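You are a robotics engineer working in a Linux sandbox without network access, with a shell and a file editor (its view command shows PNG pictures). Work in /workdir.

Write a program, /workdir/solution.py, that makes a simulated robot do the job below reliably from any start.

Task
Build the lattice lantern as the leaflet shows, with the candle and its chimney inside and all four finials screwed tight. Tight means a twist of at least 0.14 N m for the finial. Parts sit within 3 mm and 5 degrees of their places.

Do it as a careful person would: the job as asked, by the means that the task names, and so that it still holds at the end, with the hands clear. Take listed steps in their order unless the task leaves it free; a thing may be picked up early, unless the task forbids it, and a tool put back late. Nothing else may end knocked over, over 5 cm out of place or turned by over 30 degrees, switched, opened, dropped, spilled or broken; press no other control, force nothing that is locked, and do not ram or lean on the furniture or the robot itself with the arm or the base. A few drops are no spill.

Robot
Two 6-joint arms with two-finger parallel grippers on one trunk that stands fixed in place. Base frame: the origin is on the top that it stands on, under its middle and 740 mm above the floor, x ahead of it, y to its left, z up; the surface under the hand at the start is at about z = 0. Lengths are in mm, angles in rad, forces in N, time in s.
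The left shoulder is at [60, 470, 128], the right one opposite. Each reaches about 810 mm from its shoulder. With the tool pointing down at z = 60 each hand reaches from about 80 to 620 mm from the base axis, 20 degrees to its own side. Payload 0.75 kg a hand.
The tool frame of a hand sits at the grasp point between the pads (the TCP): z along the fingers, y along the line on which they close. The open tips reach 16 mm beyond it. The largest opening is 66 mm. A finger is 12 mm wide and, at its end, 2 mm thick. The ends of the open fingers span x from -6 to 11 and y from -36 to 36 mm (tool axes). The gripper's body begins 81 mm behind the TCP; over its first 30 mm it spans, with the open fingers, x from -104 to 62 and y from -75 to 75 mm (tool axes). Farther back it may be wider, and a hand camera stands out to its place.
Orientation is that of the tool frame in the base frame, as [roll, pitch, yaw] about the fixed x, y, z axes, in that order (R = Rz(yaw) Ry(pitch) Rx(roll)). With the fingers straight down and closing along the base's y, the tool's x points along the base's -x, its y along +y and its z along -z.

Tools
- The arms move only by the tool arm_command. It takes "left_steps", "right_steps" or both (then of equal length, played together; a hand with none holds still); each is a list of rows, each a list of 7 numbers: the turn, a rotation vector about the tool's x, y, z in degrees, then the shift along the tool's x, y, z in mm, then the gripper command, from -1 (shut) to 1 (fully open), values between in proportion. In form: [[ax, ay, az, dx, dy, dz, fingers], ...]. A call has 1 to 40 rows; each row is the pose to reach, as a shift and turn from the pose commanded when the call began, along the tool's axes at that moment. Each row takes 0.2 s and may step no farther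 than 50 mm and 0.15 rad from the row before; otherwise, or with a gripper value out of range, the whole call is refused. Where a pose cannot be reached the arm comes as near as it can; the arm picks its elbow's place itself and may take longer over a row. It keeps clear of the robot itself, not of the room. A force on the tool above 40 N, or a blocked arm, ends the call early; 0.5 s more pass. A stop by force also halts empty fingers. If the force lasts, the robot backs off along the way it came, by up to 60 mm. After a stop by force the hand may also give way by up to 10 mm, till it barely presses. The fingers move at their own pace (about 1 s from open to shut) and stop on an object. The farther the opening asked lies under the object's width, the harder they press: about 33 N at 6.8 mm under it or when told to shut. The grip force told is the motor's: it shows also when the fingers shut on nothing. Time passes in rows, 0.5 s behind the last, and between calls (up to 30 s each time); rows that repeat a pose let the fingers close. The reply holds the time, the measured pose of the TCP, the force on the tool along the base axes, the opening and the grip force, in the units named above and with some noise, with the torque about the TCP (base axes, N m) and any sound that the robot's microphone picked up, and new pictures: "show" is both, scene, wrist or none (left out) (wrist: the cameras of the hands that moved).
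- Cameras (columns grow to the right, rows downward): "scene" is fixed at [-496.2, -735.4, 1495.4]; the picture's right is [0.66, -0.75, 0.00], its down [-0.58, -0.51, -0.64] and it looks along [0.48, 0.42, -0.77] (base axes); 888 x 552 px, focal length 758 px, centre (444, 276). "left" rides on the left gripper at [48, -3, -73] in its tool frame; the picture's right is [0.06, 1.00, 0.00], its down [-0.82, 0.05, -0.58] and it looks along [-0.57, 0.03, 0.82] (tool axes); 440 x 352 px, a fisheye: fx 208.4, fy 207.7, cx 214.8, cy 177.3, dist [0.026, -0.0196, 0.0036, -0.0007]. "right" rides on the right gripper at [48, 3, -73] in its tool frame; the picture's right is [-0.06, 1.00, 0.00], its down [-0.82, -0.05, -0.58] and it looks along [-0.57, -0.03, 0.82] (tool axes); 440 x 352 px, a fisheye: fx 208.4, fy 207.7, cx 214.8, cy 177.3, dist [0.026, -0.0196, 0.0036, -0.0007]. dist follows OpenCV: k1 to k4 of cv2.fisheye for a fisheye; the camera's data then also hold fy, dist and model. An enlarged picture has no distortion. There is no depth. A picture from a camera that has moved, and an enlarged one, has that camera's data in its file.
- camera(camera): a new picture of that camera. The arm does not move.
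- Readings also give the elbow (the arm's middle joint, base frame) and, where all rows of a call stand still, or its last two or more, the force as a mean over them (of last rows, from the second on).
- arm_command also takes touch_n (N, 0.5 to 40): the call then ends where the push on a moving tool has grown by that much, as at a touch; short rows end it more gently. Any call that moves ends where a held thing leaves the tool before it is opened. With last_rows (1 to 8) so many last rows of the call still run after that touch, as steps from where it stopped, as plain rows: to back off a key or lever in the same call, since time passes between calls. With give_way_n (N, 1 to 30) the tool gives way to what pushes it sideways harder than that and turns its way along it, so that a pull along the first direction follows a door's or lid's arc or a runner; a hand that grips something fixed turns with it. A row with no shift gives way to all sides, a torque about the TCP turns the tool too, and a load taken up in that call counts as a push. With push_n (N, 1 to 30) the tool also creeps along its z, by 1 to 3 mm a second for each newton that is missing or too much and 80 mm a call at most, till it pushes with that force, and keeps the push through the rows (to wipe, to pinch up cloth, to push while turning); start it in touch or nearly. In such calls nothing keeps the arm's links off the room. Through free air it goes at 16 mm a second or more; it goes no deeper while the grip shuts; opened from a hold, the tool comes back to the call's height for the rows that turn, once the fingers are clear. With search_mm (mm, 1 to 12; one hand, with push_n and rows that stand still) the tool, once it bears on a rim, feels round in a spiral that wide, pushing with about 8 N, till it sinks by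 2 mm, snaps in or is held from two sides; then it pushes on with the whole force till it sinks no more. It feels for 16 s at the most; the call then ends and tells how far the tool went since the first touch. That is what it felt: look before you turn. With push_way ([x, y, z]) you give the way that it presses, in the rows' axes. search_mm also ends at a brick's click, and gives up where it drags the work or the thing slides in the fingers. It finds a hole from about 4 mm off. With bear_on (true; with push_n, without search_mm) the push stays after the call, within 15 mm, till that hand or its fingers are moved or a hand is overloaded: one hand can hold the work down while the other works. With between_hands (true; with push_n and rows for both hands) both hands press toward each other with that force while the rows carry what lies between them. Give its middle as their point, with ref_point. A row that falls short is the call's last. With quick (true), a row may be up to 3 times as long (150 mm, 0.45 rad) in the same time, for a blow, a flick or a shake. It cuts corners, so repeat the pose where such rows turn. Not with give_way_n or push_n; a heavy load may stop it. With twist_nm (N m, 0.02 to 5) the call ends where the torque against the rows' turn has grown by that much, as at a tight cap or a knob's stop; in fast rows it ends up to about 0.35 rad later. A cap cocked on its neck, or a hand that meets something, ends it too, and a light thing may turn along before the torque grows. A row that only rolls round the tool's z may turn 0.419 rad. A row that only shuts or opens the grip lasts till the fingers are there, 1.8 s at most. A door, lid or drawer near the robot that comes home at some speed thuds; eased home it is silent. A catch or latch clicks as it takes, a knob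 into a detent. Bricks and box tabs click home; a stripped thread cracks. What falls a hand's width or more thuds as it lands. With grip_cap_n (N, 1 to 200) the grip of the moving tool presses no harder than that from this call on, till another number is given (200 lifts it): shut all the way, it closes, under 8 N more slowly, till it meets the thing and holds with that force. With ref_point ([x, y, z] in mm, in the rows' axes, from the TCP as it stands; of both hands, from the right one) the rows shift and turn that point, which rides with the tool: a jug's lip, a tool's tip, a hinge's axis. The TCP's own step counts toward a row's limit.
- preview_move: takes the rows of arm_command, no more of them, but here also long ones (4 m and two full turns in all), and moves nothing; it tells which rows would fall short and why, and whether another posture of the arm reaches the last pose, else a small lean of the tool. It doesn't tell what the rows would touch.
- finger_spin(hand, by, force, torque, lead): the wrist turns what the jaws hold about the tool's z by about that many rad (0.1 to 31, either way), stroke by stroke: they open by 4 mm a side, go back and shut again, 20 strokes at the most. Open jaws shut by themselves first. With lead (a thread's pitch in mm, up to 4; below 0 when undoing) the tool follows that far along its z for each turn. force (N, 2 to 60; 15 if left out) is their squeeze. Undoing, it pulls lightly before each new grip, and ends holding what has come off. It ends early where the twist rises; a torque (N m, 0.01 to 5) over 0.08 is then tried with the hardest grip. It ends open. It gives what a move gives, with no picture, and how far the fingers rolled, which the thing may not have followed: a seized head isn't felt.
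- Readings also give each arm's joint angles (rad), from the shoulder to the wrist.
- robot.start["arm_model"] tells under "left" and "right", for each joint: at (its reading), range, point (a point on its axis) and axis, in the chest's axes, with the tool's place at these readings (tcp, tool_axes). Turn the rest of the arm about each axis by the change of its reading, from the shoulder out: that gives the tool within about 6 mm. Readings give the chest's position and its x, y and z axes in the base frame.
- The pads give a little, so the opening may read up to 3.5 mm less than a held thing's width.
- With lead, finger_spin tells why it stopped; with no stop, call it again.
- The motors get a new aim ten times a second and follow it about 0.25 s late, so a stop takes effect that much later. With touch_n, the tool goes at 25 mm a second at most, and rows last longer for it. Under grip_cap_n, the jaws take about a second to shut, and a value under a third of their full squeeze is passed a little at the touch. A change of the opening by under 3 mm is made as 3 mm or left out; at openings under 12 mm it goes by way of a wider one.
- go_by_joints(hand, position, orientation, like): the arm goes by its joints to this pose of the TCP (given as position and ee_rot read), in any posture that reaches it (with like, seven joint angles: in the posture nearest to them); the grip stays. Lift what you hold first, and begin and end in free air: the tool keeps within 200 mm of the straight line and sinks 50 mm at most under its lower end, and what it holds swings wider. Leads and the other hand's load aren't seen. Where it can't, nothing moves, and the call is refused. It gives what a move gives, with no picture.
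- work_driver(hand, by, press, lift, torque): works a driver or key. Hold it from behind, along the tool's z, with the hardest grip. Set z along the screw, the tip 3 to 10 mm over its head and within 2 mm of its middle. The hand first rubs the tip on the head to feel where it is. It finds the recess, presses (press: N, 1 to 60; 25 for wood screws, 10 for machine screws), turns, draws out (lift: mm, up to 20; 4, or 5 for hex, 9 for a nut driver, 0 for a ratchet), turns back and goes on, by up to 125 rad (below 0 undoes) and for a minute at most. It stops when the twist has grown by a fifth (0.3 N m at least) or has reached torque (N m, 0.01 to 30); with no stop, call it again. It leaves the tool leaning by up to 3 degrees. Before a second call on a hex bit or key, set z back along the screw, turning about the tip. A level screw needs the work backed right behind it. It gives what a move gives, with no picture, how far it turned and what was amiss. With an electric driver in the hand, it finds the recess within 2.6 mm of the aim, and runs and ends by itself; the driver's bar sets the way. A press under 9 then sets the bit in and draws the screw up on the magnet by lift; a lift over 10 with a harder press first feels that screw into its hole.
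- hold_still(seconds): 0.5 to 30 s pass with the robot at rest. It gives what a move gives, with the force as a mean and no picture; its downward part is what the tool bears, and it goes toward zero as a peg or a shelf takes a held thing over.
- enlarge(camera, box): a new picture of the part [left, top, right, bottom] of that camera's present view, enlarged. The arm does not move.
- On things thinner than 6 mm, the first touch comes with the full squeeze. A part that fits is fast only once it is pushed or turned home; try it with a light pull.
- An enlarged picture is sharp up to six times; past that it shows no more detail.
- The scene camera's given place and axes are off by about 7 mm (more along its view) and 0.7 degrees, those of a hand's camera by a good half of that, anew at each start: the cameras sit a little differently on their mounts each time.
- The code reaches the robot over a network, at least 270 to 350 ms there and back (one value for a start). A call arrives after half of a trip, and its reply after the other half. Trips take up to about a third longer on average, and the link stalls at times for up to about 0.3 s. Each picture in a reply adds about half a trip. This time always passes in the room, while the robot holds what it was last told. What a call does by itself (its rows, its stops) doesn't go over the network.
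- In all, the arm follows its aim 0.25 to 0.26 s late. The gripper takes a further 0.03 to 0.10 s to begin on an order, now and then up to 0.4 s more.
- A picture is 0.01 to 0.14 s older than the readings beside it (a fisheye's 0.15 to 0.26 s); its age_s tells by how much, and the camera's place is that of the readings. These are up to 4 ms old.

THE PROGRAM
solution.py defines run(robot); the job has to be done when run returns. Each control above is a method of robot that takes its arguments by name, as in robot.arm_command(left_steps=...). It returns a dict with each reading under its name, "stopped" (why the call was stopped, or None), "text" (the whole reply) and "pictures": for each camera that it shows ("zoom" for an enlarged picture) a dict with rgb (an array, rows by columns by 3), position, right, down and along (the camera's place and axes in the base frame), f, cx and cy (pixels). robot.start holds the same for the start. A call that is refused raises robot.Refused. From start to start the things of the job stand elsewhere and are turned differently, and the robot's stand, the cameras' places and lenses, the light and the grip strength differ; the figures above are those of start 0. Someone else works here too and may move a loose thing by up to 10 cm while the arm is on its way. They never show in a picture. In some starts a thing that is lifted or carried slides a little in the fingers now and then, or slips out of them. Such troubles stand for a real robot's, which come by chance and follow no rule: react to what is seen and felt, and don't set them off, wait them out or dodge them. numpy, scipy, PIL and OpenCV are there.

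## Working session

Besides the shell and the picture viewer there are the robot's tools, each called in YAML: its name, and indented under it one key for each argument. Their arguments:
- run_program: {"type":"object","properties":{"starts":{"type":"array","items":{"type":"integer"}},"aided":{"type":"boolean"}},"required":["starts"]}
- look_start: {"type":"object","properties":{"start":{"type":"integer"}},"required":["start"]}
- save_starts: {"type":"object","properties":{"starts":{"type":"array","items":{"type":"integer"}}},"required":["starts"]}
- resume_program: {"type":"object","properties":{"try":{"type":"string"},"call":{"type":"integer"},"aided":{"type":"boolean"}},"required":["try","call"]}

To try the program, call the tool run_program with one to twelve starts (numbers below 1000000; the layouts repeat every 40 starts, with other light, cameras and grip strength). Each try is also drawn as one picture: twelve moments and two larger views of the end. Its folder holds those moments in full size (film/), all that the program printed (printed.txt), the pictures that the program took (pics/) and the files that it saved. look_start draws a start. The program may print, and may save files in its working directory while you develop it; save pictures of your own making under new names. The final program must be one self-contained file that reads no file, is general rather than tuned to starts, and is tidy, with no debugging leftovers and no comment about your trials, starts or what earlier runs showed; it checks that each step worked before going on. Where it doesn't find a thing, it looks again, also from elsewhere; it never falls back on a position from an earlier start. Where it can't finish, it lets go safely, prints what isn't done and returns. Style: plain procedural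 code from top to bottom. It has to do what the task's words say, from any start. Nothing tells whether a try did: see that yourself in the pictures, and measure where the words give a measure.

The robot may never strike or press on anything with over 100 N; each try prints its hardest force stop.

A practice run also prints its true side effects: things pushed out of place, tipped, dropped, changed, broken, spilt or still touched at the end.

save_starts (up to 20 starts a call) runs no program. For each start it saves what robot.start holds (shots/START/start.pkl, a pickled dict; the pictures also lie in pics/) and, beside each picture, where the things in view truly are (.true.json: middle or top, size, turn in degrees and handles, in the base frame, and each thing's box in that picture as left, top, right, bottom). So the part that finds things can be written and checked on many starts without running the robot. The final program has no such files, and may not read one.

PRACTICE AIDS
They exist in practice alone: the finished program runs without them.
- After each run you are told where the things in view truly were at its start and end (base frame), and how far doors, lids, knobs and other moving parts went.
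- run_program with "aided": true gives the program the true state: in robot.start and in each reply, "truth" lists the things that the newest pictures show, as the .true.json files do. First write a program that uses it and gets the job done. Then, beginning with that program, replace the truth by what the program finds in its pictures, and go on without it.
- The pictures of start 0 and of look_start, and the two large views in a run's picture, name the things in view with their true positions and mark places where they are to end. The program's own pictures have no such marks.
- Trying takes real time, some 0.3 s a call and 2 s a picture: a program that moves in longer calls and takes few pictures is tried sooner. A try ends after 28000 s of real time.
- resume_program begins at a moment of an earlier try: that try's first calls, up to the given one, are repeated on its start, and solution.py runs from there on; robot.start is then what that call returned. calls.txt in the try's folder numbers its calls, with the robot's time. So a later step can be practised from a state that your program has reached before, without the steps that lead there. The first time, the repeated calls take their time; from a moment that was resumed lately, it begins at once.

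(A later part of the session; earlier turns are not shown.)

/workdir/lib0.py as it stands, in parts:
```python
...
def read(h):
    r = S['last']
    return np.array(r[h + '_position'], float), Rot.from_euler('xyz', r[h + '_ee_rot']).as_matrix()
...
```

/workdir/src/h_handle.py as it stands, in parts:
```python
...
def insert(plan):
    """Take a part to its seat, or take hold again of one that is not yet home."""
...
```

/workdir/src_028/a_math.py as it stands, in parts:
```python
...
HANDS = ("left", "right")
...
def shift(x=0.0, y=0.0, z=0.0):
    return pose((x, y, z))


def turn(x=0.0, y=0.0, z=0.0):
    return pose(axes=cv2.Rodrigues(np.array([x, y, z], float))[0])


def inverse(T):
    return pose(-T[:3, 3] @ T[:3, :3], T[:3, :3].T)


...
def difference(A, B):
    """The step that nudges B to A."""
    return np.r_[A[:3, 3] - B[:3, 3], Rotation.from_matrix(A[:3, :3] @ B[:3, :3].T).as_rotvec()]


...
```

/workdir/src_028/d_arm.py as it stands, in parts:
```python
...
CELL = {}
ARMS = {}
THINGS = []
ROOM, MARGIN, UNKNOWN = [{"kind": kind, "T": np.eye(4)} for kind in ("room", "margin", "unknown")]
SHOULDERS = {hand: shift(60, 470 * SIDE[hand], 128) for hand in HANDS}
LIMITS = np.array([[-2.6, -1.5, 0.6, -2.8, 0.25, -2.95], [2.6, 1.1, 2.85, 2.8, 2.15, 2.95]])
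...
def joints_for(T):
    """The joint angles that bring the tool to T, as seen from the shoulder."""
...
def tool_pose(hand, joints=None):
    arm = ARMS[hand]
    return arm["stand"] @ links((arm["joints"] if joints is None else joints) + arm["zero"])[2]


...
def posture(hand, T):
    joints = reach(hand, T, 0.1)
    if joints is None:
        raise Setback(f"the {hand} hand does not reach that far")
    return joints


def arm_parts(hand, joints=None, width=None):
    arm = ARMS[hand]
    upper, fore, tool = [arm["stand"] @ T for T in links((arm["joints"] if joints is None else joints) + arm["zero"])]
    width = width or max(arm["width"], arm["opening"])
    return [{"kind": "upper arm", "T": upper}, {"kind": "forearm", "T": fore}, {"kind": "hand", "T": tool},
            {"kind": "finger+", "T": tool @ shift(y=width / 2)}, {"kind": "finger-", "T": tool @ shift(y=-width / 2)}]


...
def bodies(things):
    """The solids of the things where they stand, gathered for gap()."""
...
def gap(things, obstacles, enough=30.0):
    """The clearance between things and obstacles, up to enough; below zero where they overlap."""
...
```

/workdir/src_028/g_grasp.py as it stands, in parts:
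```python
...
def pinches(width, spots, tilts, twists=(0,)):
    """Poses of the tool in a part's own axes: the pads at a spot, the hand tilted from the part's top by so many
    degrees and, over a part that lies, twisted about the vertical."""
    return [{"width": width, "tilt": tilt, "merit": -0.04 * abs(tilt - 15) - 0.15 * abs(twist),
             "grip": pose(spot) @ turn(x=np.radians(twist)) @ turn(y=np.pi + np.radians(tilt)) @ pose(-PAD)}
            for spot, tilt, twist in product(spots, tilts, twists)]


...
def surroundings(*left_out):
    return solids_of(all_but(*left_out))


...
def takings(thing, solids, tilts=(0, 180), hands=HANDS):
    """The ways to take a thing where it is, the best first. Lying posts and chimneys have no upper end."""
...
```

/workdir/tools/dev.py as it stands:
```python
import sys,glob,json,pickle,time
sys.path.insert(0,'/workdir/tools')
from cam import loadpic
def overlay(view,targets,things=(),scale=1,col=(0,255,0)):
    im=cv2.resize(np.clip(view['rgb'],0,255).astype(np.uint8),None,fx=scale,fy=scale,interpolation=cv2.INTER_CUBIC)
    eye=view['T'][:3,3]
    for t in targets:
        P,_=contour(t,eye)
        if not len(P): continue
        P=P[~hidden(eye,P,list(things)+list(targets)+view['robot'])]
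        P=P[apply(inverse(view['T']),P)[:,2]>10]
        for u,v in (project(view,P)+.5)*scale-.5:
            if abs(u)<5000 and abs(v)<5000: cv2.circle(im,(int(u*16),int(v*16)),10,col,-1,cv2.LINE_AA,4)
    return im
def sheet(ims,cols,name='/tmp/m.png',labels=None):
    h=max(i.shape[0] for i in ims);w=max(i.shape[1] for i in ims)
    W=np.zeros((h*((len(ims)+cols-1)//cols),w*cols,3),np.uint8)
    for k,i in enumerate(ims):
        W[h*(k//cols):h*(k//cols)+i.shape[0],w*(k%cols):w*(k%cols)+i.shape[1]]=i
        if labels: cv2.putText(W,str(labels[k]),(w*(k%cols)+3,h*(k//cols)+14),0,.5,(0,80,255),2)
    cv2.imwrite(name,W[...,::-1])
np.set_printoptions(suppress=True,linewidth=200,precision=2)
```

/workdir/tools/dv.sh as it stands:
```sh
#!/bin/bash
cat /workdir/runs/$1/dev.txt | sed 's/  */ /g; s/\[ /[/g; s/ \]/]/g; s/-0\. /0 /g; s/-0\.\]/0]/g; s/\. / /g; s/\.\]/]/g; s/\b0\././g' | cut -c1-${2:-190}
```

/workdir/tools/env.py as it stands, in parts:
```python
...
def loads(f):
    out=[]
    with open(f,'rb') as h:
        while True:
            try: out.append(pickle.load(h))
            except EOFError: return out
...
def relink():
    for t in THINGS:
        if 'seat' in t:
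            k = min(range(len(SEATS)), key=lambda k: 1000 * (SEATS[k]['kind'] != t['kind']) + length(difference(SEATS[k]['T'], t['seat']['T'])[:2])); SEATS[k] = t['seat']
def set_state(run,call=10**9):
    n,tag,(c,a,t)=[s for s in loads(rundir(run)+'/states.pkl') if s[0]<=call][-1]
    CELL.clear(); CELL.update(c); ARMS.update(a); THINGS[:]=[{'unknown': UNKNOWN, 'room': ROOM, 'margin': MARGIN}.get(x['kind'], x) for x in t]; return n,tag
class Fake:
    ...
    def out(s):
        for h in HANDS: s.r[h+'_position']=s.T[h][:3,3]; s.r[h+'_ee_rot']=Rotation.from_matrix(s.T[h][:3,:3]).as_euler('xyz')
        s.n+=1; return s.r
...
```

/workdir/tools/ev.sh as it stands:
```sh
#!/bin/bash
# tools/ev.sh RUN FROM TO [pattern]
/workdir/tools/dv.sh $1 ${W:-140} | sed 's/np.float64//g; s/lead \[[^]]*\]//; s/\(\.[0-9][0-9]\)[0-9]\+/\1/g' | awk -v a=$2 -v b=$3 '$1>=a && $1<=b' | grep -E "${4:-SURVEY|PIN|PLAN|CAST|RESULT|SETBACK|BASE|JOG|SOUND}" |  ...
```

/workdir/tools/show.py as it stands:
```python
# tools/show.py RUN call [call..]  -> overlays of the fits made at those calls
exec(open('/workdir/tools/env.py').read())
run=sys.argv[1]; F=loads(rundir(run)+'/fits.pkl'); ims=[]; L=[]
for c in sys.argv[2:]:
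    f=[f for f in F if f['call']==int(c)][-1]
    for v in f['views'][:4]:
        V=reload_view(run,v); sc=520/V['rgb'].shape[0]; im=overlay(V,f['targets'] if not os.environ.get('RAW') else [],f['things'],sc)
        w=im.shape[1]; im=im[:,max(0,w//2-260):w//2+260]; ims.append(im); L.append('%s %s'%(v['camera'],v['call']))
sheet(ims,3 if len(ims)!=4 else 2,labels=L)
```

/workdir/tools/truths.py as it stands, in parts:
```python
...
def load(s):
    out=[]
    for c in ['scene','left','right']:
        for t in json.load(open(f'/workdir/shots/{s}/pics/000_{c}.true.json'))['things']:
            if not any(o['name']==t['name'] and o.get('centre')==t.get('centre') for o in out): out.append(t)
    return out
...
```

View /tmp/m.png

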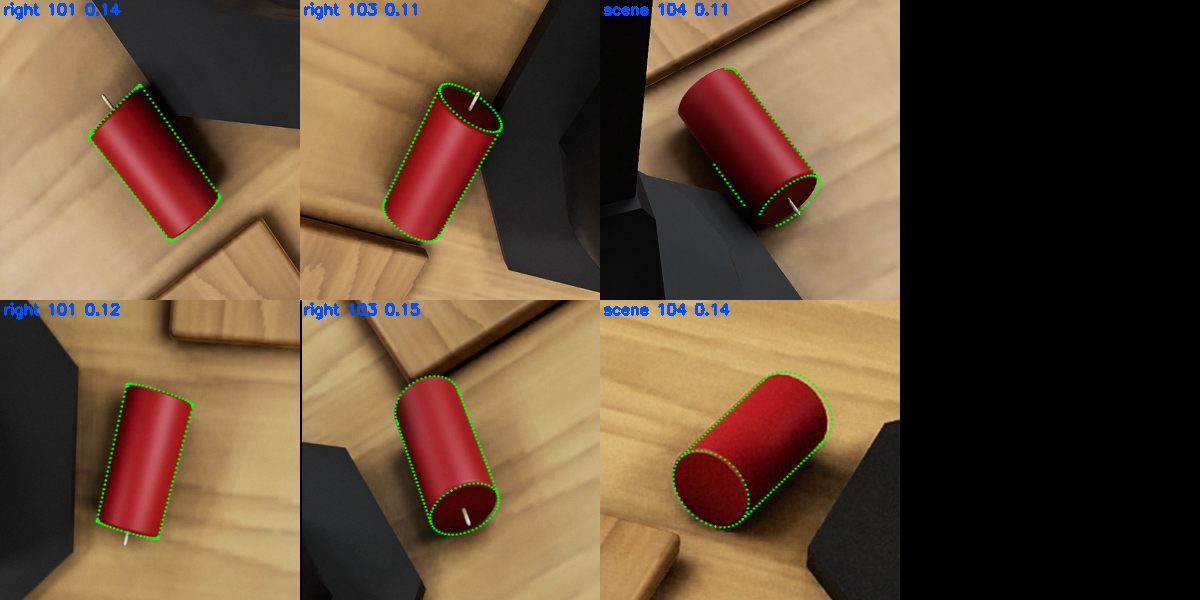

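```bash
cd /workdir && cat > /tmp/t.py <<'E'
exec(open('/workdir/tools/env.py').read())
for run,call in (('029_start68',200),('029_start75',290)):
    set_state(run,call); relink(); c=[t for t in THINGS if t['kind']=='candle'][0]; print(c['T'][:3].round(2))
    solids=surroundings(c)
    print(len(takings(c,solids)))
    for tw in (90,-90):
      for tilt in (60,70,80,90,100,110,120):
        g=pinches(60,[(9,0,30)],[tilt],[tw])[0]['grip']; T=c['T']; level=np.arctan2(T[2,1],T[2,0]); out=[]
        for h in (0,45):
                tool=shift(z=h)@T@turn(z=level)@g
                j=joints_for(inverse(ARMS['right']['stand'])@tool)-ARMS['right']['zero']; P=arm_parts('right',j,66)
                bad=[i for i in range(6) if not LIMITS[0][i]<j[i]<LIMITS[1][i]]
                out.append('%s%s g%.0f/%.0f'%(bad,j.round(2),gap(P[1:3],solids[0]),gap(P[3:],bodies([MARGIN]))))
        print(tw,tilt,*out)
E
python3 /tmp/t.py; python3 - <<'E'
import pickle
s=pickle.load(open('/workdir/shots/0/start.pkl','rb'))
print([j['range'] for j in s['arm_model']['right']['joints']] if 'joints' in s['arm_model']['right'] else s['arm_model']['right'])
E
```

```text
[[   1.      0.     -0.01  173.  ]
 [  -0.01    0.01   -1.   -391.25]
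 [  -0.      1.      0.01   15.82]]
0
90 60 [5][ 0.21 -0.11  2.52  0.2   1.23 -2.95] g9/-7 [][ 0.21 -0.24  2.45  0.19  1.43 -2.93] g23/-8
90 70 [][ 0.25 -0.26  2.61  0.18  1.13 -2.9 ] g-10/-10 [][ 0.25 -0.39  2.52  0.17  1.34 -2.88] g16/-8
90 80 [][ 0.31 -0.42  2.7   0.14  1.03 -2.82] g-27/-18 [][ 0.3  -0.55  2.6   0.13  1.25 -2.81] g6/-10
90 90 [][ 0.4  -0.59  2.78  0.08  0.94 -2.69] g-35/-25 [][ 0.4  -0.71  2.67  0.08  1.18 -2.7 ] g-5/-12
90 100 [2][ 0.56 -0.76  2.87 -0.05  0.88 -2.47] g-31/-32 [][ 0.55 -0.88  2.75 -0.03  1.12 -2.5 ] g-25/-13
90 110 [2][ 0.84 -0.9   2.95 -0.26  0.88 -2.06] g-35/-33 [][ 0.84 -1.02  2.82 -0.21  1.12 -2.16] g-36/-16
90 120 [2][ 1.34 -0.96  3.03 -0.52  1.04 -1.45] g-36/-33 [2][ 1.34 -1.1   2.89 -0.45  1.27 -1.62] g-36/-18
-90 60 [2][ 1.25 -0.96  3.02 -0.52  1.    1.6 ] g-33/-34 [2][ 1.24 -1.1   2.88 -0.45  1.23  1.44] g-24/-17
-90 70 [2][ 0.78 -0.88  2.94 -0.25  0.86  1.02] g-20/-33 [][ 0.78 -1.    2.81 -0.2   1.09  0.93] g-20/-14
-90 80 [2][ 0.52 -0.73  2.86 -0.04  0.86  0.64] g-11/-28 [][ 0.52 -0.85  2.74 -0.02  1.1   0.61] g-11/-12
-90 90 [][ 0.38 -0.56  2.77  0.08  0.93  0.43] g1/-22 [][ 0.38 -0.69  2.66  0.08  1.16  0.43] g1/-11
-90 100 [][ 0.29 -0.4   2.68  0.14  1.02  0.31] g11/-14 [][ 0.29 -0.53  2.59  0.13  1.24  0.32] g14/-8
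-90 110 [][ 0.24 -0.24  2.59  0.17  1.12  0.23] g12/-7 [][ 0.24 -0.37  2.51  0.17  1.33  0.25] g23/-7
-90 120 [][ 0.2  -0.08  2.51  0.19  1.22  0.19] g17/-6 [][ 0.2  -0.22  2.44  0.19  1.42  0.21] g23/-7
[[   0.98    0.     -0.17  205.45]
 [  -0.17    0.01   -0.98 -435.47]
 [  -0.      1.      0.01   15.74]]
0
90 60 [5][-0.04 -0.07  2.48  0.01  1.25 -3.06] g24/16 [5][-0.04 -0.19  2.41  0.01  1.45 -3.04] g30/16
90 70 [5][-0.02 -0.22  2.57  0.    1.14 -3.03] g5/16 [5][-0.02 -0.34  2.49 -0.    1.35 -3.02] g21/16
90 80 [5][ 0.02 -0.37  2.66 -0.02  1.03 -2.99] g-16/3 [5][ 0.02 -0.5   2.57 -0.02  1.25 -2.98] g9/10
90 90 [][ 0.06 -0.54  2.76 -0.06  0.92 -2.92] g-35/-6 [][ 0.07 -0.66  2.65 -0.06  1.16 -2.92] g-5/6
90 100 [2][ 0.15 -0.71  2.86 -0.13  0.83 -2.79] g-42/-15 [][ 0.15 -0.83  2.74 -0.12  1.08 -2.81] g-26/1
90 110 [2][ 0.3  -0.89  2.96 -0.28  0.78 -2.54] g-42/-23 [][ 0.31 -1.01  2.83 -0.24  1.03 -2.61] g-43/-5
90 120 [2][ 0.66 -1.05  3.05 -0.57  0.85 -2.04] g-35/-30 [2][ 0.66 -1.17  2.91 -0.49  1.09 -2.18] g-38/-7
-90 60 [2][ 0.58 -1.03  3.03 -0.55  0.81  1.02] g-29/-27 [2][ 0.58 -1.15  2.9  -0.46  1.04  0.88] g-24/-7
-90 70 [2][ 0.27 -0.86  2.94 -0.27  0.76  0.56] g-14/-18 [][ 0.27 -0.98  2.81 -0.23  1.01  0.5 ] g-13/-1
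-90 80 [][ 0.13 -0.68  2.84 -0.13  0.82  0.34] g-1/-11 [][ 0.13 -0.8   2.72 -0.12  1.06  0.31] g-0/3
-90 90 [][ 0.05 -0.51  2.74 -0.06  0.91  0.22] g10/-3 [][ 0.06 -0.64  2.64 -0.06  1.14  0.21] g14/8
-90 100 [][ 0.01 -0.35  2.65 -0.02  1.02  0.15] g15/9 [][ 0.01 -0.47  2.55 -0.02  1.24  0.16] g25/13
-90 110 [][-0.02 -0.19  2.55 -0.    1.13  0.11] g19/17 [][-0.02 -0.32  2.47 -0.    1.33  0.12] g30/17
-90 120 [][-0.04 -0.04  2.46  0.01  1.24  0.08] g25/17 [][-0.04 -0.17  2.4   0.01  1.43  0.09] g30/17
{'at': [0.90617, 0.30369, 0.0, 1.15715, 0.0, 1.69541, 0.90443], 'range': [[-3.05433, 3.05433], [-1.81514, 1.22173], [0.0, 0.0], [0.03491, 3.10669], [-3.05433, 3.05433], [-1.8326, 2.19911], [-3.05433, 3.05433]], 'point': [[60.0, -470.0, -48.0], [60.0, -470.0, 0.0], [60.0, -470.0, 0.0], [150.4, -354.7, 268.5], [273.0, -198.2, 290.4], [334.3, -120.0, 301.4], [333.4, -121.2, 196.7]], 'axis': [[0.0, 0.0, 1.0], [-0.7871, 0.6168, 0.0], [0.0, 0.0, 0.0], [-0.7871, 0.6168, 0.0], [0.6131, 0.7824, 0.1097], [-0.7871, 0.6168, 0.0], [-0.0091, -0.0115, -0.9999]], 'slides': [False, False, False, False, False, False, False], 'tcp': [332.6, -122.2, 101.7], 'tool_axes': [[-1.0, -0.0008, 0.0083], [-0.0009, 0.9999, -0.0115], [-0.0083, -0.0115, -0.9999]]}
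```

```bash
cd /workdir && tools/ev.sh 029_start74 100 1500 "SURVEY|PLAN finial|SETBACK|BASE|RESULT finial"| cut -c1-130 | head -40; echo; tools/ev.sh 029_start66 600 1500 "SURVEY|PLAN finial|SETBACK|BASE|RESULT finial|SOUND|CAST"| cut -c1-130 | head -40
```

```text
131 PLAN finial left tilt -60 w 21 drop 0 merit -27 [215 53 24] lean 101 [127 74 4]
166 BASE [320 16] 1.1 .73
180 BASE [296 -1] -3.0 .64
195 BASE [286 2] .2 .71
725 SETBACK the panel does not go in
748 SURVEY [160 40 420 300]
1009 PLAN finial left tilt 0 w 21 drop 0 merit -22 [127 73 0] lean 0 seat
1116 RESULT finial True [.1 -.4 .1 -.2 .2 0] .54
1116 PLAN finial left tilt 60 w 21 drop 0 merit -6 [190 196 12] lean 101 [404 372 4]
1138 PLAN finial left tilt 0 w 21 drop 0 merit -15 [407 373 0] lean 0 seat
1240 RESULT finial True [.5 .1 .2 .2 -.2 1.5] .57
1240 PLAN finial left tilt 100 w 21 drop 0 merit -26 [159 -1 13] lean 101 [159 171 13]
1260 PLAN finial left tilt -100 w 21 drop 0 merit -13 [488 137 24] lean 100 [150 75 13]
1279 PLAN finial left tilt 60 w 21 drop 0 merit -11 [150 75 12] lean 100 [105 66 4]
1298 PLAN finial right tilt 0 w 21 drop 0 merit -15 [108 64 1] lean 0 seat
1395 RESULT finial True [.5 -.5 -.1 0 -.3 -.2] .51
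1395 PLAN finial left tilt 60 w 21 drop 0 merit -13 [157 171 13] lean 102 [112 28 4]
1420 PLAN finial right tilt 0 w 21 drop 0 merit -21 [113 30 0] lean 0 seat
1423 SETBACK the right arm fell short
1429 PLAN finial right tilt 0 w 21 drop 0 merit -22 [114 30 0] lean 0 seat
1430 SETBACK the right arm fell short
1435 PLAN finial right tilt 0 w 21 drop 0 merit -22 [113 30 1] lean 1 seat
1436 SETBACK the right arm fell short
1441 PLAN finial right tilt 0 w 21 drop 0 merit -27 [114 30 1] lean 1 seat
1442 SETBACK the right arm fell short
1445 SETBACK the right hand does not reach that far
1445 PLAN finial right tilt 0 w 21 drop 0 merit -28 [114 30 1] lean 1 seat
1446 SETBACK the right arm fell short
1449 SETBACK the right hand does not reach that far
1449 PLAN finial right tilt 0 w 21 drop 0 merit -28 [114 30 1] lean 1 seat
1450 SETBACK the right arm fell short
1452 SETBACK the right hand does not reach that far
1452 PLAN finial right tilt 0 w 21 drop 0 merit -31 [114 30 1] lean 1 seat
1453 SETBACK the right arm fell short
1455 SETBACK the right hand does not reach that far
1455 SETBACK it did not work in many tries
1456 SETBACK the right arm fell short
1459 SETBACK it did not work in many tries

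701 PLAN finial left tilt 100 w 21 drop 0 merit -15 [436 173 24] lean 102 [119 -60 13]
724 PLAN finial left tilt 100 w 21 drop 0 merit -12 [152 129 24] lean 101 [122 183 13]
743 PLAN finial left tilt 60 w 21 drop 0 merit -7 [122 184 12] lean 101 [124 144 4]
764 PLAN finial left tilt 0 w 21 drop 0 merit -18 [125 144 -1] lean 0 seat
864 RESULT finial True [.1 -.1 .1 -.2 0 -.3] .57
864 PLAN finial left tilt -70 w 21 drop 0 merit -24 [108 34 12] lean 101 [424 354 16]
870 SETBACK stopped in row 6 (left hand): the force on the tool passed its limit at 41 N (the readings are from after the stop); t
918 SURVEY [50 -550 570 420]
944 PLAN finial left tilt -70 w 21 drop 0 merit -31 [108 34 12] lean 101 [116 141 4]
949 SETBACK stopped in row 6 (left hand): the force on the tool passed its limit at 41 N (the readings are from after the stop); t
997 SURVEY [50 -550 570 420]
1020 PLAN finial left tilt 70 w 21 drop 0 merit -23 [108 34 12] lean 101 [421 357 16]
1042 PLAN finial left tilt 0 w 21 drop 0 merit -15 [422 353 13] lean 1 seat
1065 CAST finial .30 -> .56 [.7 -3.2 -.3 -15.4 -6.6 -.8]
1113 SETBACK the fingers missed the finial
1120 CAST finial .06 -> .13 [5 15.7 5.2 23.3 -.1 3.5]
1131 SURVEY [105 -61 365 199]
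1171 SURVEY [50 -550 570 420]
1181 RESULT finial False [-18.9 14.8 7.7 7 22.3 2.9] .13
1181 PLAN finial right tilt -60 w 21 drop 0 merit -13 [120 -58 12] lean 101 [119 141 4]
1205 PLAN finial left tilt 0 w 21 drop 0 merit -15 [119 139 -1] lean 0 seat
1315 RESULT finial True [.3 .2 .4 -.1 -.2 -.7] .57
1315 PLAN finial right tilt 60 w 21 drop 0 merit -4 [114 -237 12] lean 100 [355 -211 16]
1347 SURVEY [226 -340 486 -80]
```

```bash
cd /workdir && cat > /tmp/t.py <<'E'
exec(open('/workdir/tools/env.py').read())
sys.path.insert(0,'/workdir/tools'); import truths
for d in sorted(glob.glob('runs/02[89]_*')):
    run=d[5:]; s=int(run.split('start')[1])
    st=[x for x in loads(d+'/states.pkl') if x[1]=='take_stock'][0][2]; C,A,Th=st
    T=truths.load(s%40); p=min([x['centre'] for x in T if x['name']=='grooved post'],key=lambda c:c[1])
    W=shift(p[0]-55,p[1]-150,12)@inverse(C['base']['T'])   # mine -> true
    print(s,'frame',(difference(W,np.eye(4))*[1,1,1,57,57,57])[[0,1,5]].round(1),*['| mine %s true %s'%(difference(A[h]['stand'],SHOULDERS[h])[:3].round(),difference(W@A[h]['stand'],SHOULDERS[h])[:3].round()) for h in HANDS])
R=loads('runs/029_start74/reads.pkl')
for r in R:
    if r['call'] in (1423,1430,1446,1456,1458): print(r['call'],r['right_position'],r['right_ee_rot'],r['right_joint angles'],{k:v for k,v in r.items() if 'reach' in k})
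R=loads('runs/029_start66/reads.pkl')
for r in R:
    if r['call'] in (869,870,948,949): print(r['call'],r['left_position'],r['left_ee_rot'],r['left_ft_force'],r['left_wrist_torque'])
E
python3 /tmp/t.py | sed 's/\. / /g; s/\.\]/]/g; s/  */ /g'
```

```text
44 frame [ 0.4 -0.8 -0.2] | mine [-3 0 0] true [-0 -1 0] | mine [ 3 -0 1] true [ 1 -1 1]
46 frame [-4.1 -0.4 -0.2] | mine [ 2 -1 0] true [-1 -2 0] | mine [-2 1 -1] true [-8 0 -1]
47 frame [-6.3 0.3 -0 ] | mine [ 5 -0 -1] true [-1 0 -1] | mine [-5 0 -1] true [-11 0 -1]
50 frame [-0.8 2.8 0.7] | mine [7 1 1] true [1 5 1] | mine [-7 -1 -1] true [-2 2 -1]
52 frame [-0.4 1.1 0.3] | mine [ 2 1 -0] true [-0 2 -0] | mine [-2 -1 -1] true [-1 0 -1]
53 frame [ 4.8 -1.8 -0.4] | mine [-5 2 0] true [ 3 -0 0] | mine [ 5 -2 0] true [ 7 -4 0]
55 frame [-5.1 -0.9 -0.5] | mine [-4 -1 -0] true [-5 -2 -0] | mine [ 4 1 -1] true [-6 -1 -1]
56 frame [1.5 1 0.7] | mine [-1 0 0] true [-6 2 0] | mine [ 1 -0 0] true [8 2 0]
57 frame [ 6.3 1 -0 ] | mine [ 3 0 -0] true [ 9 1 -0] | mine [-3 -0 0] true [3 1 0]
58 frame [-4.6 1.5 0.8] | mine [ 4 -0 0] true [-7 2 0] | mine [-4 0 -1] true [-2 2 -1]
59 frame [-0.5 -0.9 0 ] | mine [-5 -0 -0] true [-6 -1 -0] | mine [ 5 0 -1] true [ 5 -1 -1]
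61 frame [-0.2 -1.1 -0.4] | mine [-3 2 -1] true [ 0 1 -1] | mine [ 3 -2 1] true [-1 -4 1]
62 frame [ 0.2 -2.3 -0.1] | mine [-4 4 -0] true [-2 1 -0] | mine [ 4 -4 1] true [ 3 -6 1]
63 frame [-2.8 1.5 0.4] | mine [ 2 -1 -0] true [-4 1 -0] | mine [-2 1 1] true [-2 3 1]
64 frame [ 3.1 -0.5 0.3] | mine [0 2 1] true [1 2 1] | mine [-0 -2 -0] true [ 6 -2 -0]
66 frame [ 2.1 1 -0.1] | mine [ 6 -1 0] true [9 0 0] | mine [-6 1 -0] true [-5 2 -0]
67 frame [-5.2 0.8 0.2] | mine [-0 1 -0] true [-7 2 -0] | mine [ 0 -1 -0] true [-3 0 -0]
68 frame [0.9 1.9 0.9] | mine [ 6 -0 -1] true [-1 3 -1] | mine [-6 0 -0] true [ 3 3 -0]
70 frame [ 3.2 -1.1 -0.6] | mine [-0 1 -1] true [ 8 -1 -1] | mine [ 0 -1 1] true [-1 -2 1]
71 frame [ 2.2 -0.4 -0.3] | mine [-0 1 -0] true [ 4 -0 -0] | mine [ 0 -1 -0] true [ 0 -1 -0]
72 frame [ 0.2 0.4 -0 ] | mine [ 4 1 -1] true [ 5 1 -1] | mine [-4 -1 0] true [-4 -0 0]
73 frame [-1.4 0.7 0.4] | mine [ 1 -0 0] true [-4 1 0] | mine [-1 0 0] true [1 1 0]
74 frame [ 2 -2.4 0.2] | mine [-5 4 -0] true [-5 2 -0] | mine [ 5 -4 1] true [ 9 -7 1]
75 frame [ 1.4 -1.4 -0.4] | mine [-1 1 -1] true [ 4 -1 -1] | mine [ 1 -1 1] true [-1 -2 1]
1423 [220.6, -472.5, 462.4] [-2.332, 0.393, -1.944] [0.145, -0.878, 0.0, 1.604, -0.131, 1.541, -0.939] {'right hand out of reach, approached as far as the arm can': "row 5 (row 5: the arm can't take that pose from this posture; short by 20.0 mm and 0.087 rad)"}
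1430 [410.2, -324.7, 453.7] [-3.123, 1.061, -1.643] [3.058, -1.332, 0.0, 1.14, -1.688, 2.07, -0.23] {'right hand out of reach, approached as far as the arm can': 'row 40 (row 40: joint 1 at its end (1 is at the shoulder); short by 22.0 mm and 0.035 rad)'}
1446 [467.8, -329.9, 476.9] [2.883, 1.042, -1.906] [3.056, -1.054, 0.0, 0.447, -1.845, 2.011, -0.534] {'right hand out of reach, approached as far as the arm can': 'row 1 (row 1: joint 1 at its end (1 is at the shoulder); short by 7.0 mm and 0.017 rad)'}
1456 [453.6, -329.2, 499.5] [2.997, 1.04, -1.824] [3.06, -0.892, 0.0, 0.232, -1.915, 1.977, -0.648] {'right hand out of reach, approached as far as the arm can': 'row 2 (row 2: joint 1 at its end (1 is at the shoulder); short by 4.0 mm and 0.052 rad)'}
1458 [425.8, -327.4, 528.2] [3.128, 1.037, -1.77] [3.063, -0.867, 0.0, 0.361, -1.934, 1.986, -0.546] {'right hand out of reach, approached as far as the arm can': 'row 2 (row 2: joint 1 at its end (1 is at the shoulder); short by 2.0 mm and 0.052 rad)'}
870 [124.7, 24.7, 95.7] [-2.923, -0.581, -2.601] [0.0, 4.0, 2.4] [0.0, -0.36, 0.13]
949 [126.4, 23.5, 96.1] [-2.929, -0.578, -2.592] [-0.6, 0.2, 0.3] [-0.08, -0.35, 0.06]
```

```bash
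cd /workdir && cat > /tmp/t.py <<'E'
exec(open('/workdir/tools/env.py').read())
run='029_start66'
R=loads('runs/%s/reads.pkl'%run)
for r in R:
    if r['call'] in (865,866,867,868,869,870): print(r['call'],r['left_position'],r['left_ee_rot'],r['left_ft_force'],r['left_wrist_torque'],r['left_elbow'],r['text'][:300] if r['call']==870 else '')
set_state(run,870); relink()
plan=CELL['under way']
for z in (70,60,45,30,18,0):
    j=posture('left',shift(z=z)@plan['thing']['T']@plan['grip']); P=arm_parts('left',j,35)
    print(z,j.round(2),tool_pose('left',j)[:3,3].round(),[(p['kind'],t['kind'],round(gap([p],bodies([t])))) for p in P for t in THINGS+arm_parts('right') if gap([p],bodies([t]))<25])
print(P[2]['T'].round(2))
E
python3 /tmp/t.py; tools/ev.sh 029_start66 864 872 . ; python3 tools/show.py 029_start66 869
```

```text
865 [330.0, 55.1, 238.8] [-3.094, 0.021, 3.035] [-11.7, 18.5, -10.8] [-0.3, -0.06, -0.03] [167.0, 308.0, 364.1] 
866 [329.9, 55.6, 237.9] [-3.107, 0.011, 3.035] [-13.9, 20.9, -11.7] [-0.28, -0.16, -0.01] [168.9, 305.0, 361.1] 
867 [122.0, 27.9, 98.1] [-2.986, -0.59, -2.55] [-4.1, 7.0, 37.1] [-0.84, -3.36, 1.49] [102.1, 358.9, 410.0] 
870 [124.7, 24.7, 95.7] [-2.923, -0.581, -2.601] [0.0, 4.0, 2.4] [0.0, -0.36, 0.13] [102.1, 358.9, 410.0] clock: 1982.6
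left_position: [124.7, 24.7, 95.7]
left_ee_rot: [-2.923, -0.581, -2.601]
left_ft_force: [0.0, 4.0, 2.4]
left_wrist_torque: [0.0, -0.36, 0.13]
left_width: 34.6
left_grasp_force: 0.1
left_joint angles: [1.208, 0.202, 0.0, 1.897, 0.728, 0.827, 1.365]
left_elbow: [102.1, 358.9, 410.0]
righ
70 [-1.2   0.22  1.86 -0.66  0.94 -1.52] [121.  44.  89.] [('upper arm', 'room', 20), ('upper arm', 'margin', 1), ('hand', 'base', 19), ('hand', 'frame', -5), ('hand', 'post', 10), ('hand', 'panel', 24), ('hand', 'panel', 6), ('finger-', 'frame', 22), ('finger-', 'post', 24)]
60 [-1.2   0.24  1.87 -0.67  0.92 -1.5 ] [121.  44.  79.] [('upper arm', 'room', 20), ('upper arm', 'margin', 0), ('hand', 'base', 20), ('hand', 'frame', -1), ('hand', 'post', 9), ('hand', 'panel', 24), ('hand', 'panel', 5), ('finger-', 'post', 24)]
45 [-1.2   0.26  1.89 -0.69  0.88 -1.47] [121.  44.  64.] [('upper arm', 'room', 19), ('upper arm', 'margin', -1), ('hand', 'base', 18), ('hand', 'frame', 4), ('hand', 'post', 9), ('hand', 'panel', 22), ('hand', 'panel', 5), ('finger+', 'finial', 24), ('finger-', 'post', 24), ('finger-', 'finial', 24)]
30 [-1.2   0.29  1.91 -0.71  0.85 -1.43] [121.  44.  49.] [('upper arm', 'room', 18), ('upper arm', 'margin', -2), ('hand', 'base', 20), ('hand', 'frame', 3), ('hand', 'post', 7), ('hand', 'panel', 19), ('hand', 'panel', 5), ('finger+', 'finial', 14), ('finger-', 'board', 23), ('finger-', 'post', 24), ('finger-', 'finial', 14)]
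18 [-1.2   0.32  1.92 -0.73  0.82 -1.4 ] [121.  44.  37.] [('upper arm', 'room', 17), ('upper arm', 'margin', -3), ('hand', 'base', 20), ('hand', 'frame', 4), ('hand', 'post', 7), ('hand', 'panel', 20), ('hand', 'panel', 5), ('finger+', 'room', 22), ('finger+', 'finial', 8), ('finger-', 'room', 22), ('finger-', 'board', 17), ('finger-', 'post', 24), ('finger-', 'finial', 8)]
0 [-1.2   0.35  1.93 -0.76  0.78 -1.35] [121.  44.  19.] [('upper arm', 'room', 16), ('upper arm', 'margin', -4), ('forearm', 'base', 21), ('forearm', 'frame', 21), ('hand', 'base', 20), ('hand', 'frame', 4), ('hand', 'post', 7), ('hand', 'panel', 20), ('hand', 'holder', 13), ('hand', 'panel', 5), ('finger+', 'room', 4), ('finger+', 'board', 22), ('finger+', 'finial', 6), ('finger-', 'room', 4), ('finger-', 'base', 16), ('finger-', 'board', 7), ('finger-', 'post', 24), ('finger-', 'finial', 6)]
[[ -0.67  -0.62  -0.41 120.56]
 [ -0.53   0.79  -0.32  44.46]
 [  0.52  -0.    -0.85  19.04]
 [  0.     0.     0.     1.  ]]
864 fit finial .57 base .38 | l862 .47 r863 .65 s864 .59 | [-.1 .1 -1.9 -.1 .2 0] [.1 0 0 0 0 0]
864 fit finial .57 base .40 | l862 .47 r863 .66 s864 .59 | [-.2 .3 -.4 -.1 .2 0] [.1 0 0 0 0 0]
864 RESULT finial True [.1 -.1 .1 -.2 0 -.3] .57
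864 CHECKPOINT seat13 cpu 282 clock 1965.0 MB 265
864 PLAN finial left tilt -70 w 21 drop 0 merit -24 [108 34 12] lean 101 [424 354 16]
869 fit finial .54 | l868 .54 s869 .52 | [-.4 -.3 .4 .2 -.3 -.5] [.4 0 0 0 0 0]
870 STOPPED stopped in row 6 (left hand): the force on the tool passed its limit at 41 N (the readings are from after the stop); the command
870 SETBACK stopped in row 6 (left hand): the force on the tool passed its limit at 41 N (the readings are from after the stop); the command
```

View /workdir/runs/029_start66/film.png

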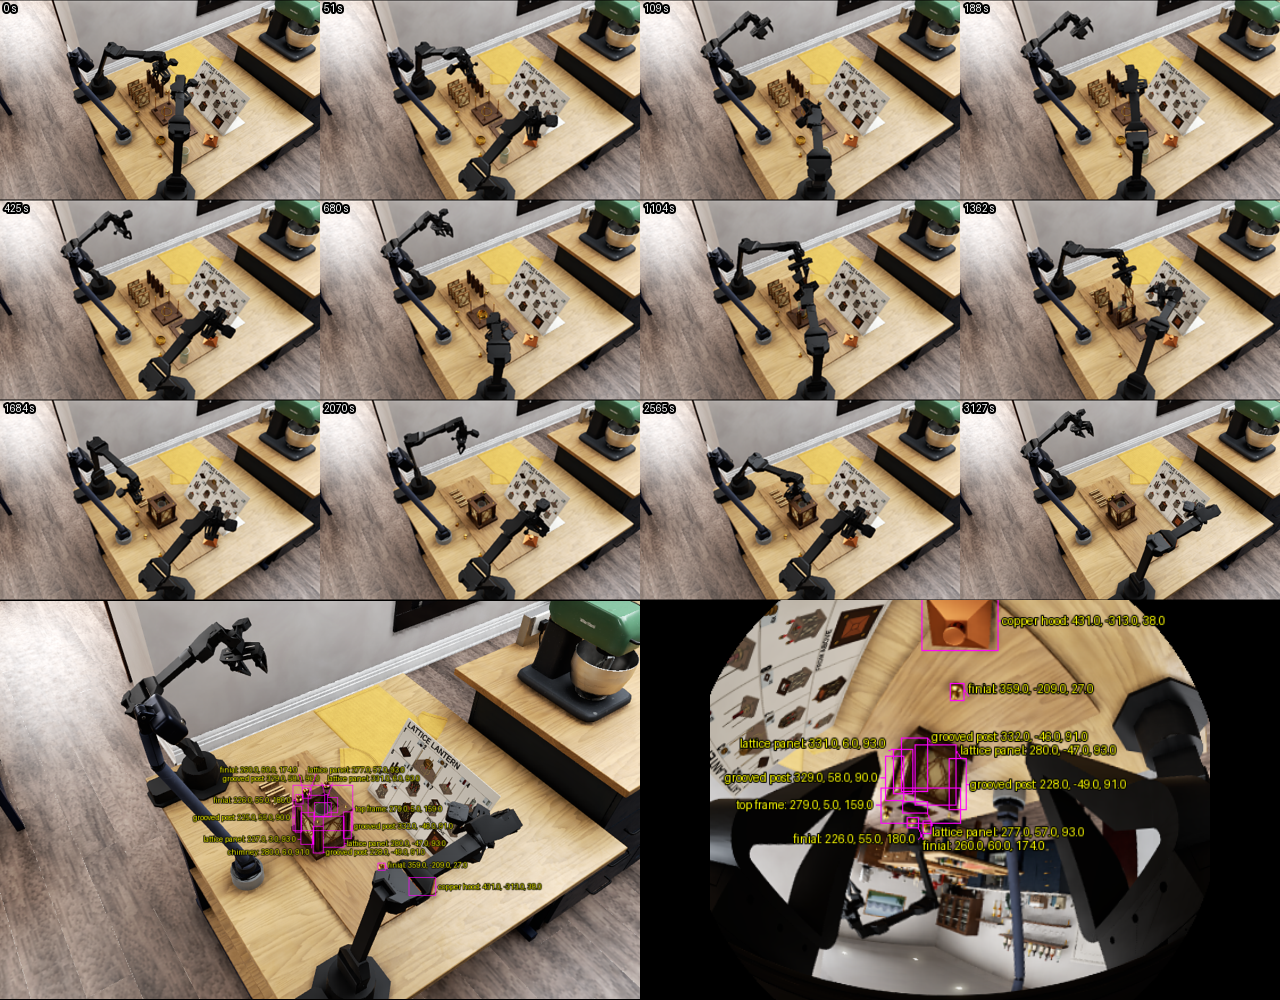

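```bash
cd /workdir && tools/ev.sh 029_start66 1042 1121 "fit finial|CAST|twist|fingers|sway|SETBACK" | cut -c1-120;  python3 tools/show.py 029_start66 1065 $(tools/ev.sh 029_start66 1066 1112 "fit finial" | tail -3 | cut -d' ' -f1 | head -1)
```

```text
1046 fit finial .54 | l1045 .50 s1046 .60 | [.7 1 -.4 .1 -.1 0] [-.1 -.2 0 0 0 0]
1050 fingers left [0 33] 21.0 26.0 z 31.1
1056 fit finial .55 base .18 | l1054 .29 r1055 .44 s1056 .35 | [.6 .6 .4 -1.5 .1 0] [.1 0 0 0 0 .2]
1060 fit finial .58 base .17 | l1058 .31 r1059 .46 s1060 .37 | [.1 0 0 0 0 0] [0 0 0 0 0 -.1]
1065 fit finial .30 base .18 | l1063 .24 r1064 .42 s1065 .37 | [-.6 3.3 1.5 -1 -.3 0] [0 -.1 0 0 0 0]
1065 CAST finial .30 -> .56 [.7 -3.2 -.3 -15.4 -6.6 -.8]
1070 fit finial .55 base .05 | l1068 .26 r1069 .43 s1070 .36 | [.2 -.1 -.4 -.1 0 0] [0 0 0 0 0 -.1]
1081 sway -> [1.1 0 -6.4 1 .4 0] z 172.6  Fz -4
1082 sway -> [1.2 -.5 -5 .1 -.3 .2] z 171.6  Fz 13
1085 fit finial .44 base .05 | l1083 .22 r1084 .45 s1085 .38 | [-.2 1.7 1.2 .4 0 0] [0 0 0 0 0 0]
1090 fit finial .46 base .07 | l1088 .21 r1089 .44 s1090 .36 | [.1 0 .1 .2 0 0] [-.1 -.1 0 0 0 0]
1097 sway -> [1.3 0 -5.5 1.1 .4 -.2] z 172.9  Fz -1
1098 sway -> [.9 2.2 -4.7 .8 -.1 .4] z 171.6  Fz 5
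1101 fit finial .55 base .06 | l1099 .29 r1100 .45 s1101 .37 | [.6 1.3 0 .8 .4 -.1] [-.1 0 0 0 0 0]
1104 twist False 1 .05 j 2.74 base [283.2 7.9] 1.7
1105 fingers left [34] 33.6 .1 z 188.1
1108 fit finial .12 base .46 | l1107 .35 s1108 .62 | [-.1 -.1 -.9 0 0 0] [0 .1 0 0 0 0]
1113 fingers left [0 33] 4.1 26.8 z 185.8
1113 SETBACK the fingers missed the finial
1115 fingers left [29] 29.0 .1 z 185.7
1120 fit finial .05 base .53 | l1118 .26 r1119 .29 s1120 .58 | [.7 .9 5.4 .1 0 0] [0 0 0 0 0 0]
1120 fit finial .06 base .54 | l1118 .30 r1119 .30 s1120 .58 | [.4 .7 -.7 0 -.1 0] [0 0 0 0 0 0]
1120 CAST finial .06 -> .13 [5 15.7 5.2 23.3 -.1 3.5]
```

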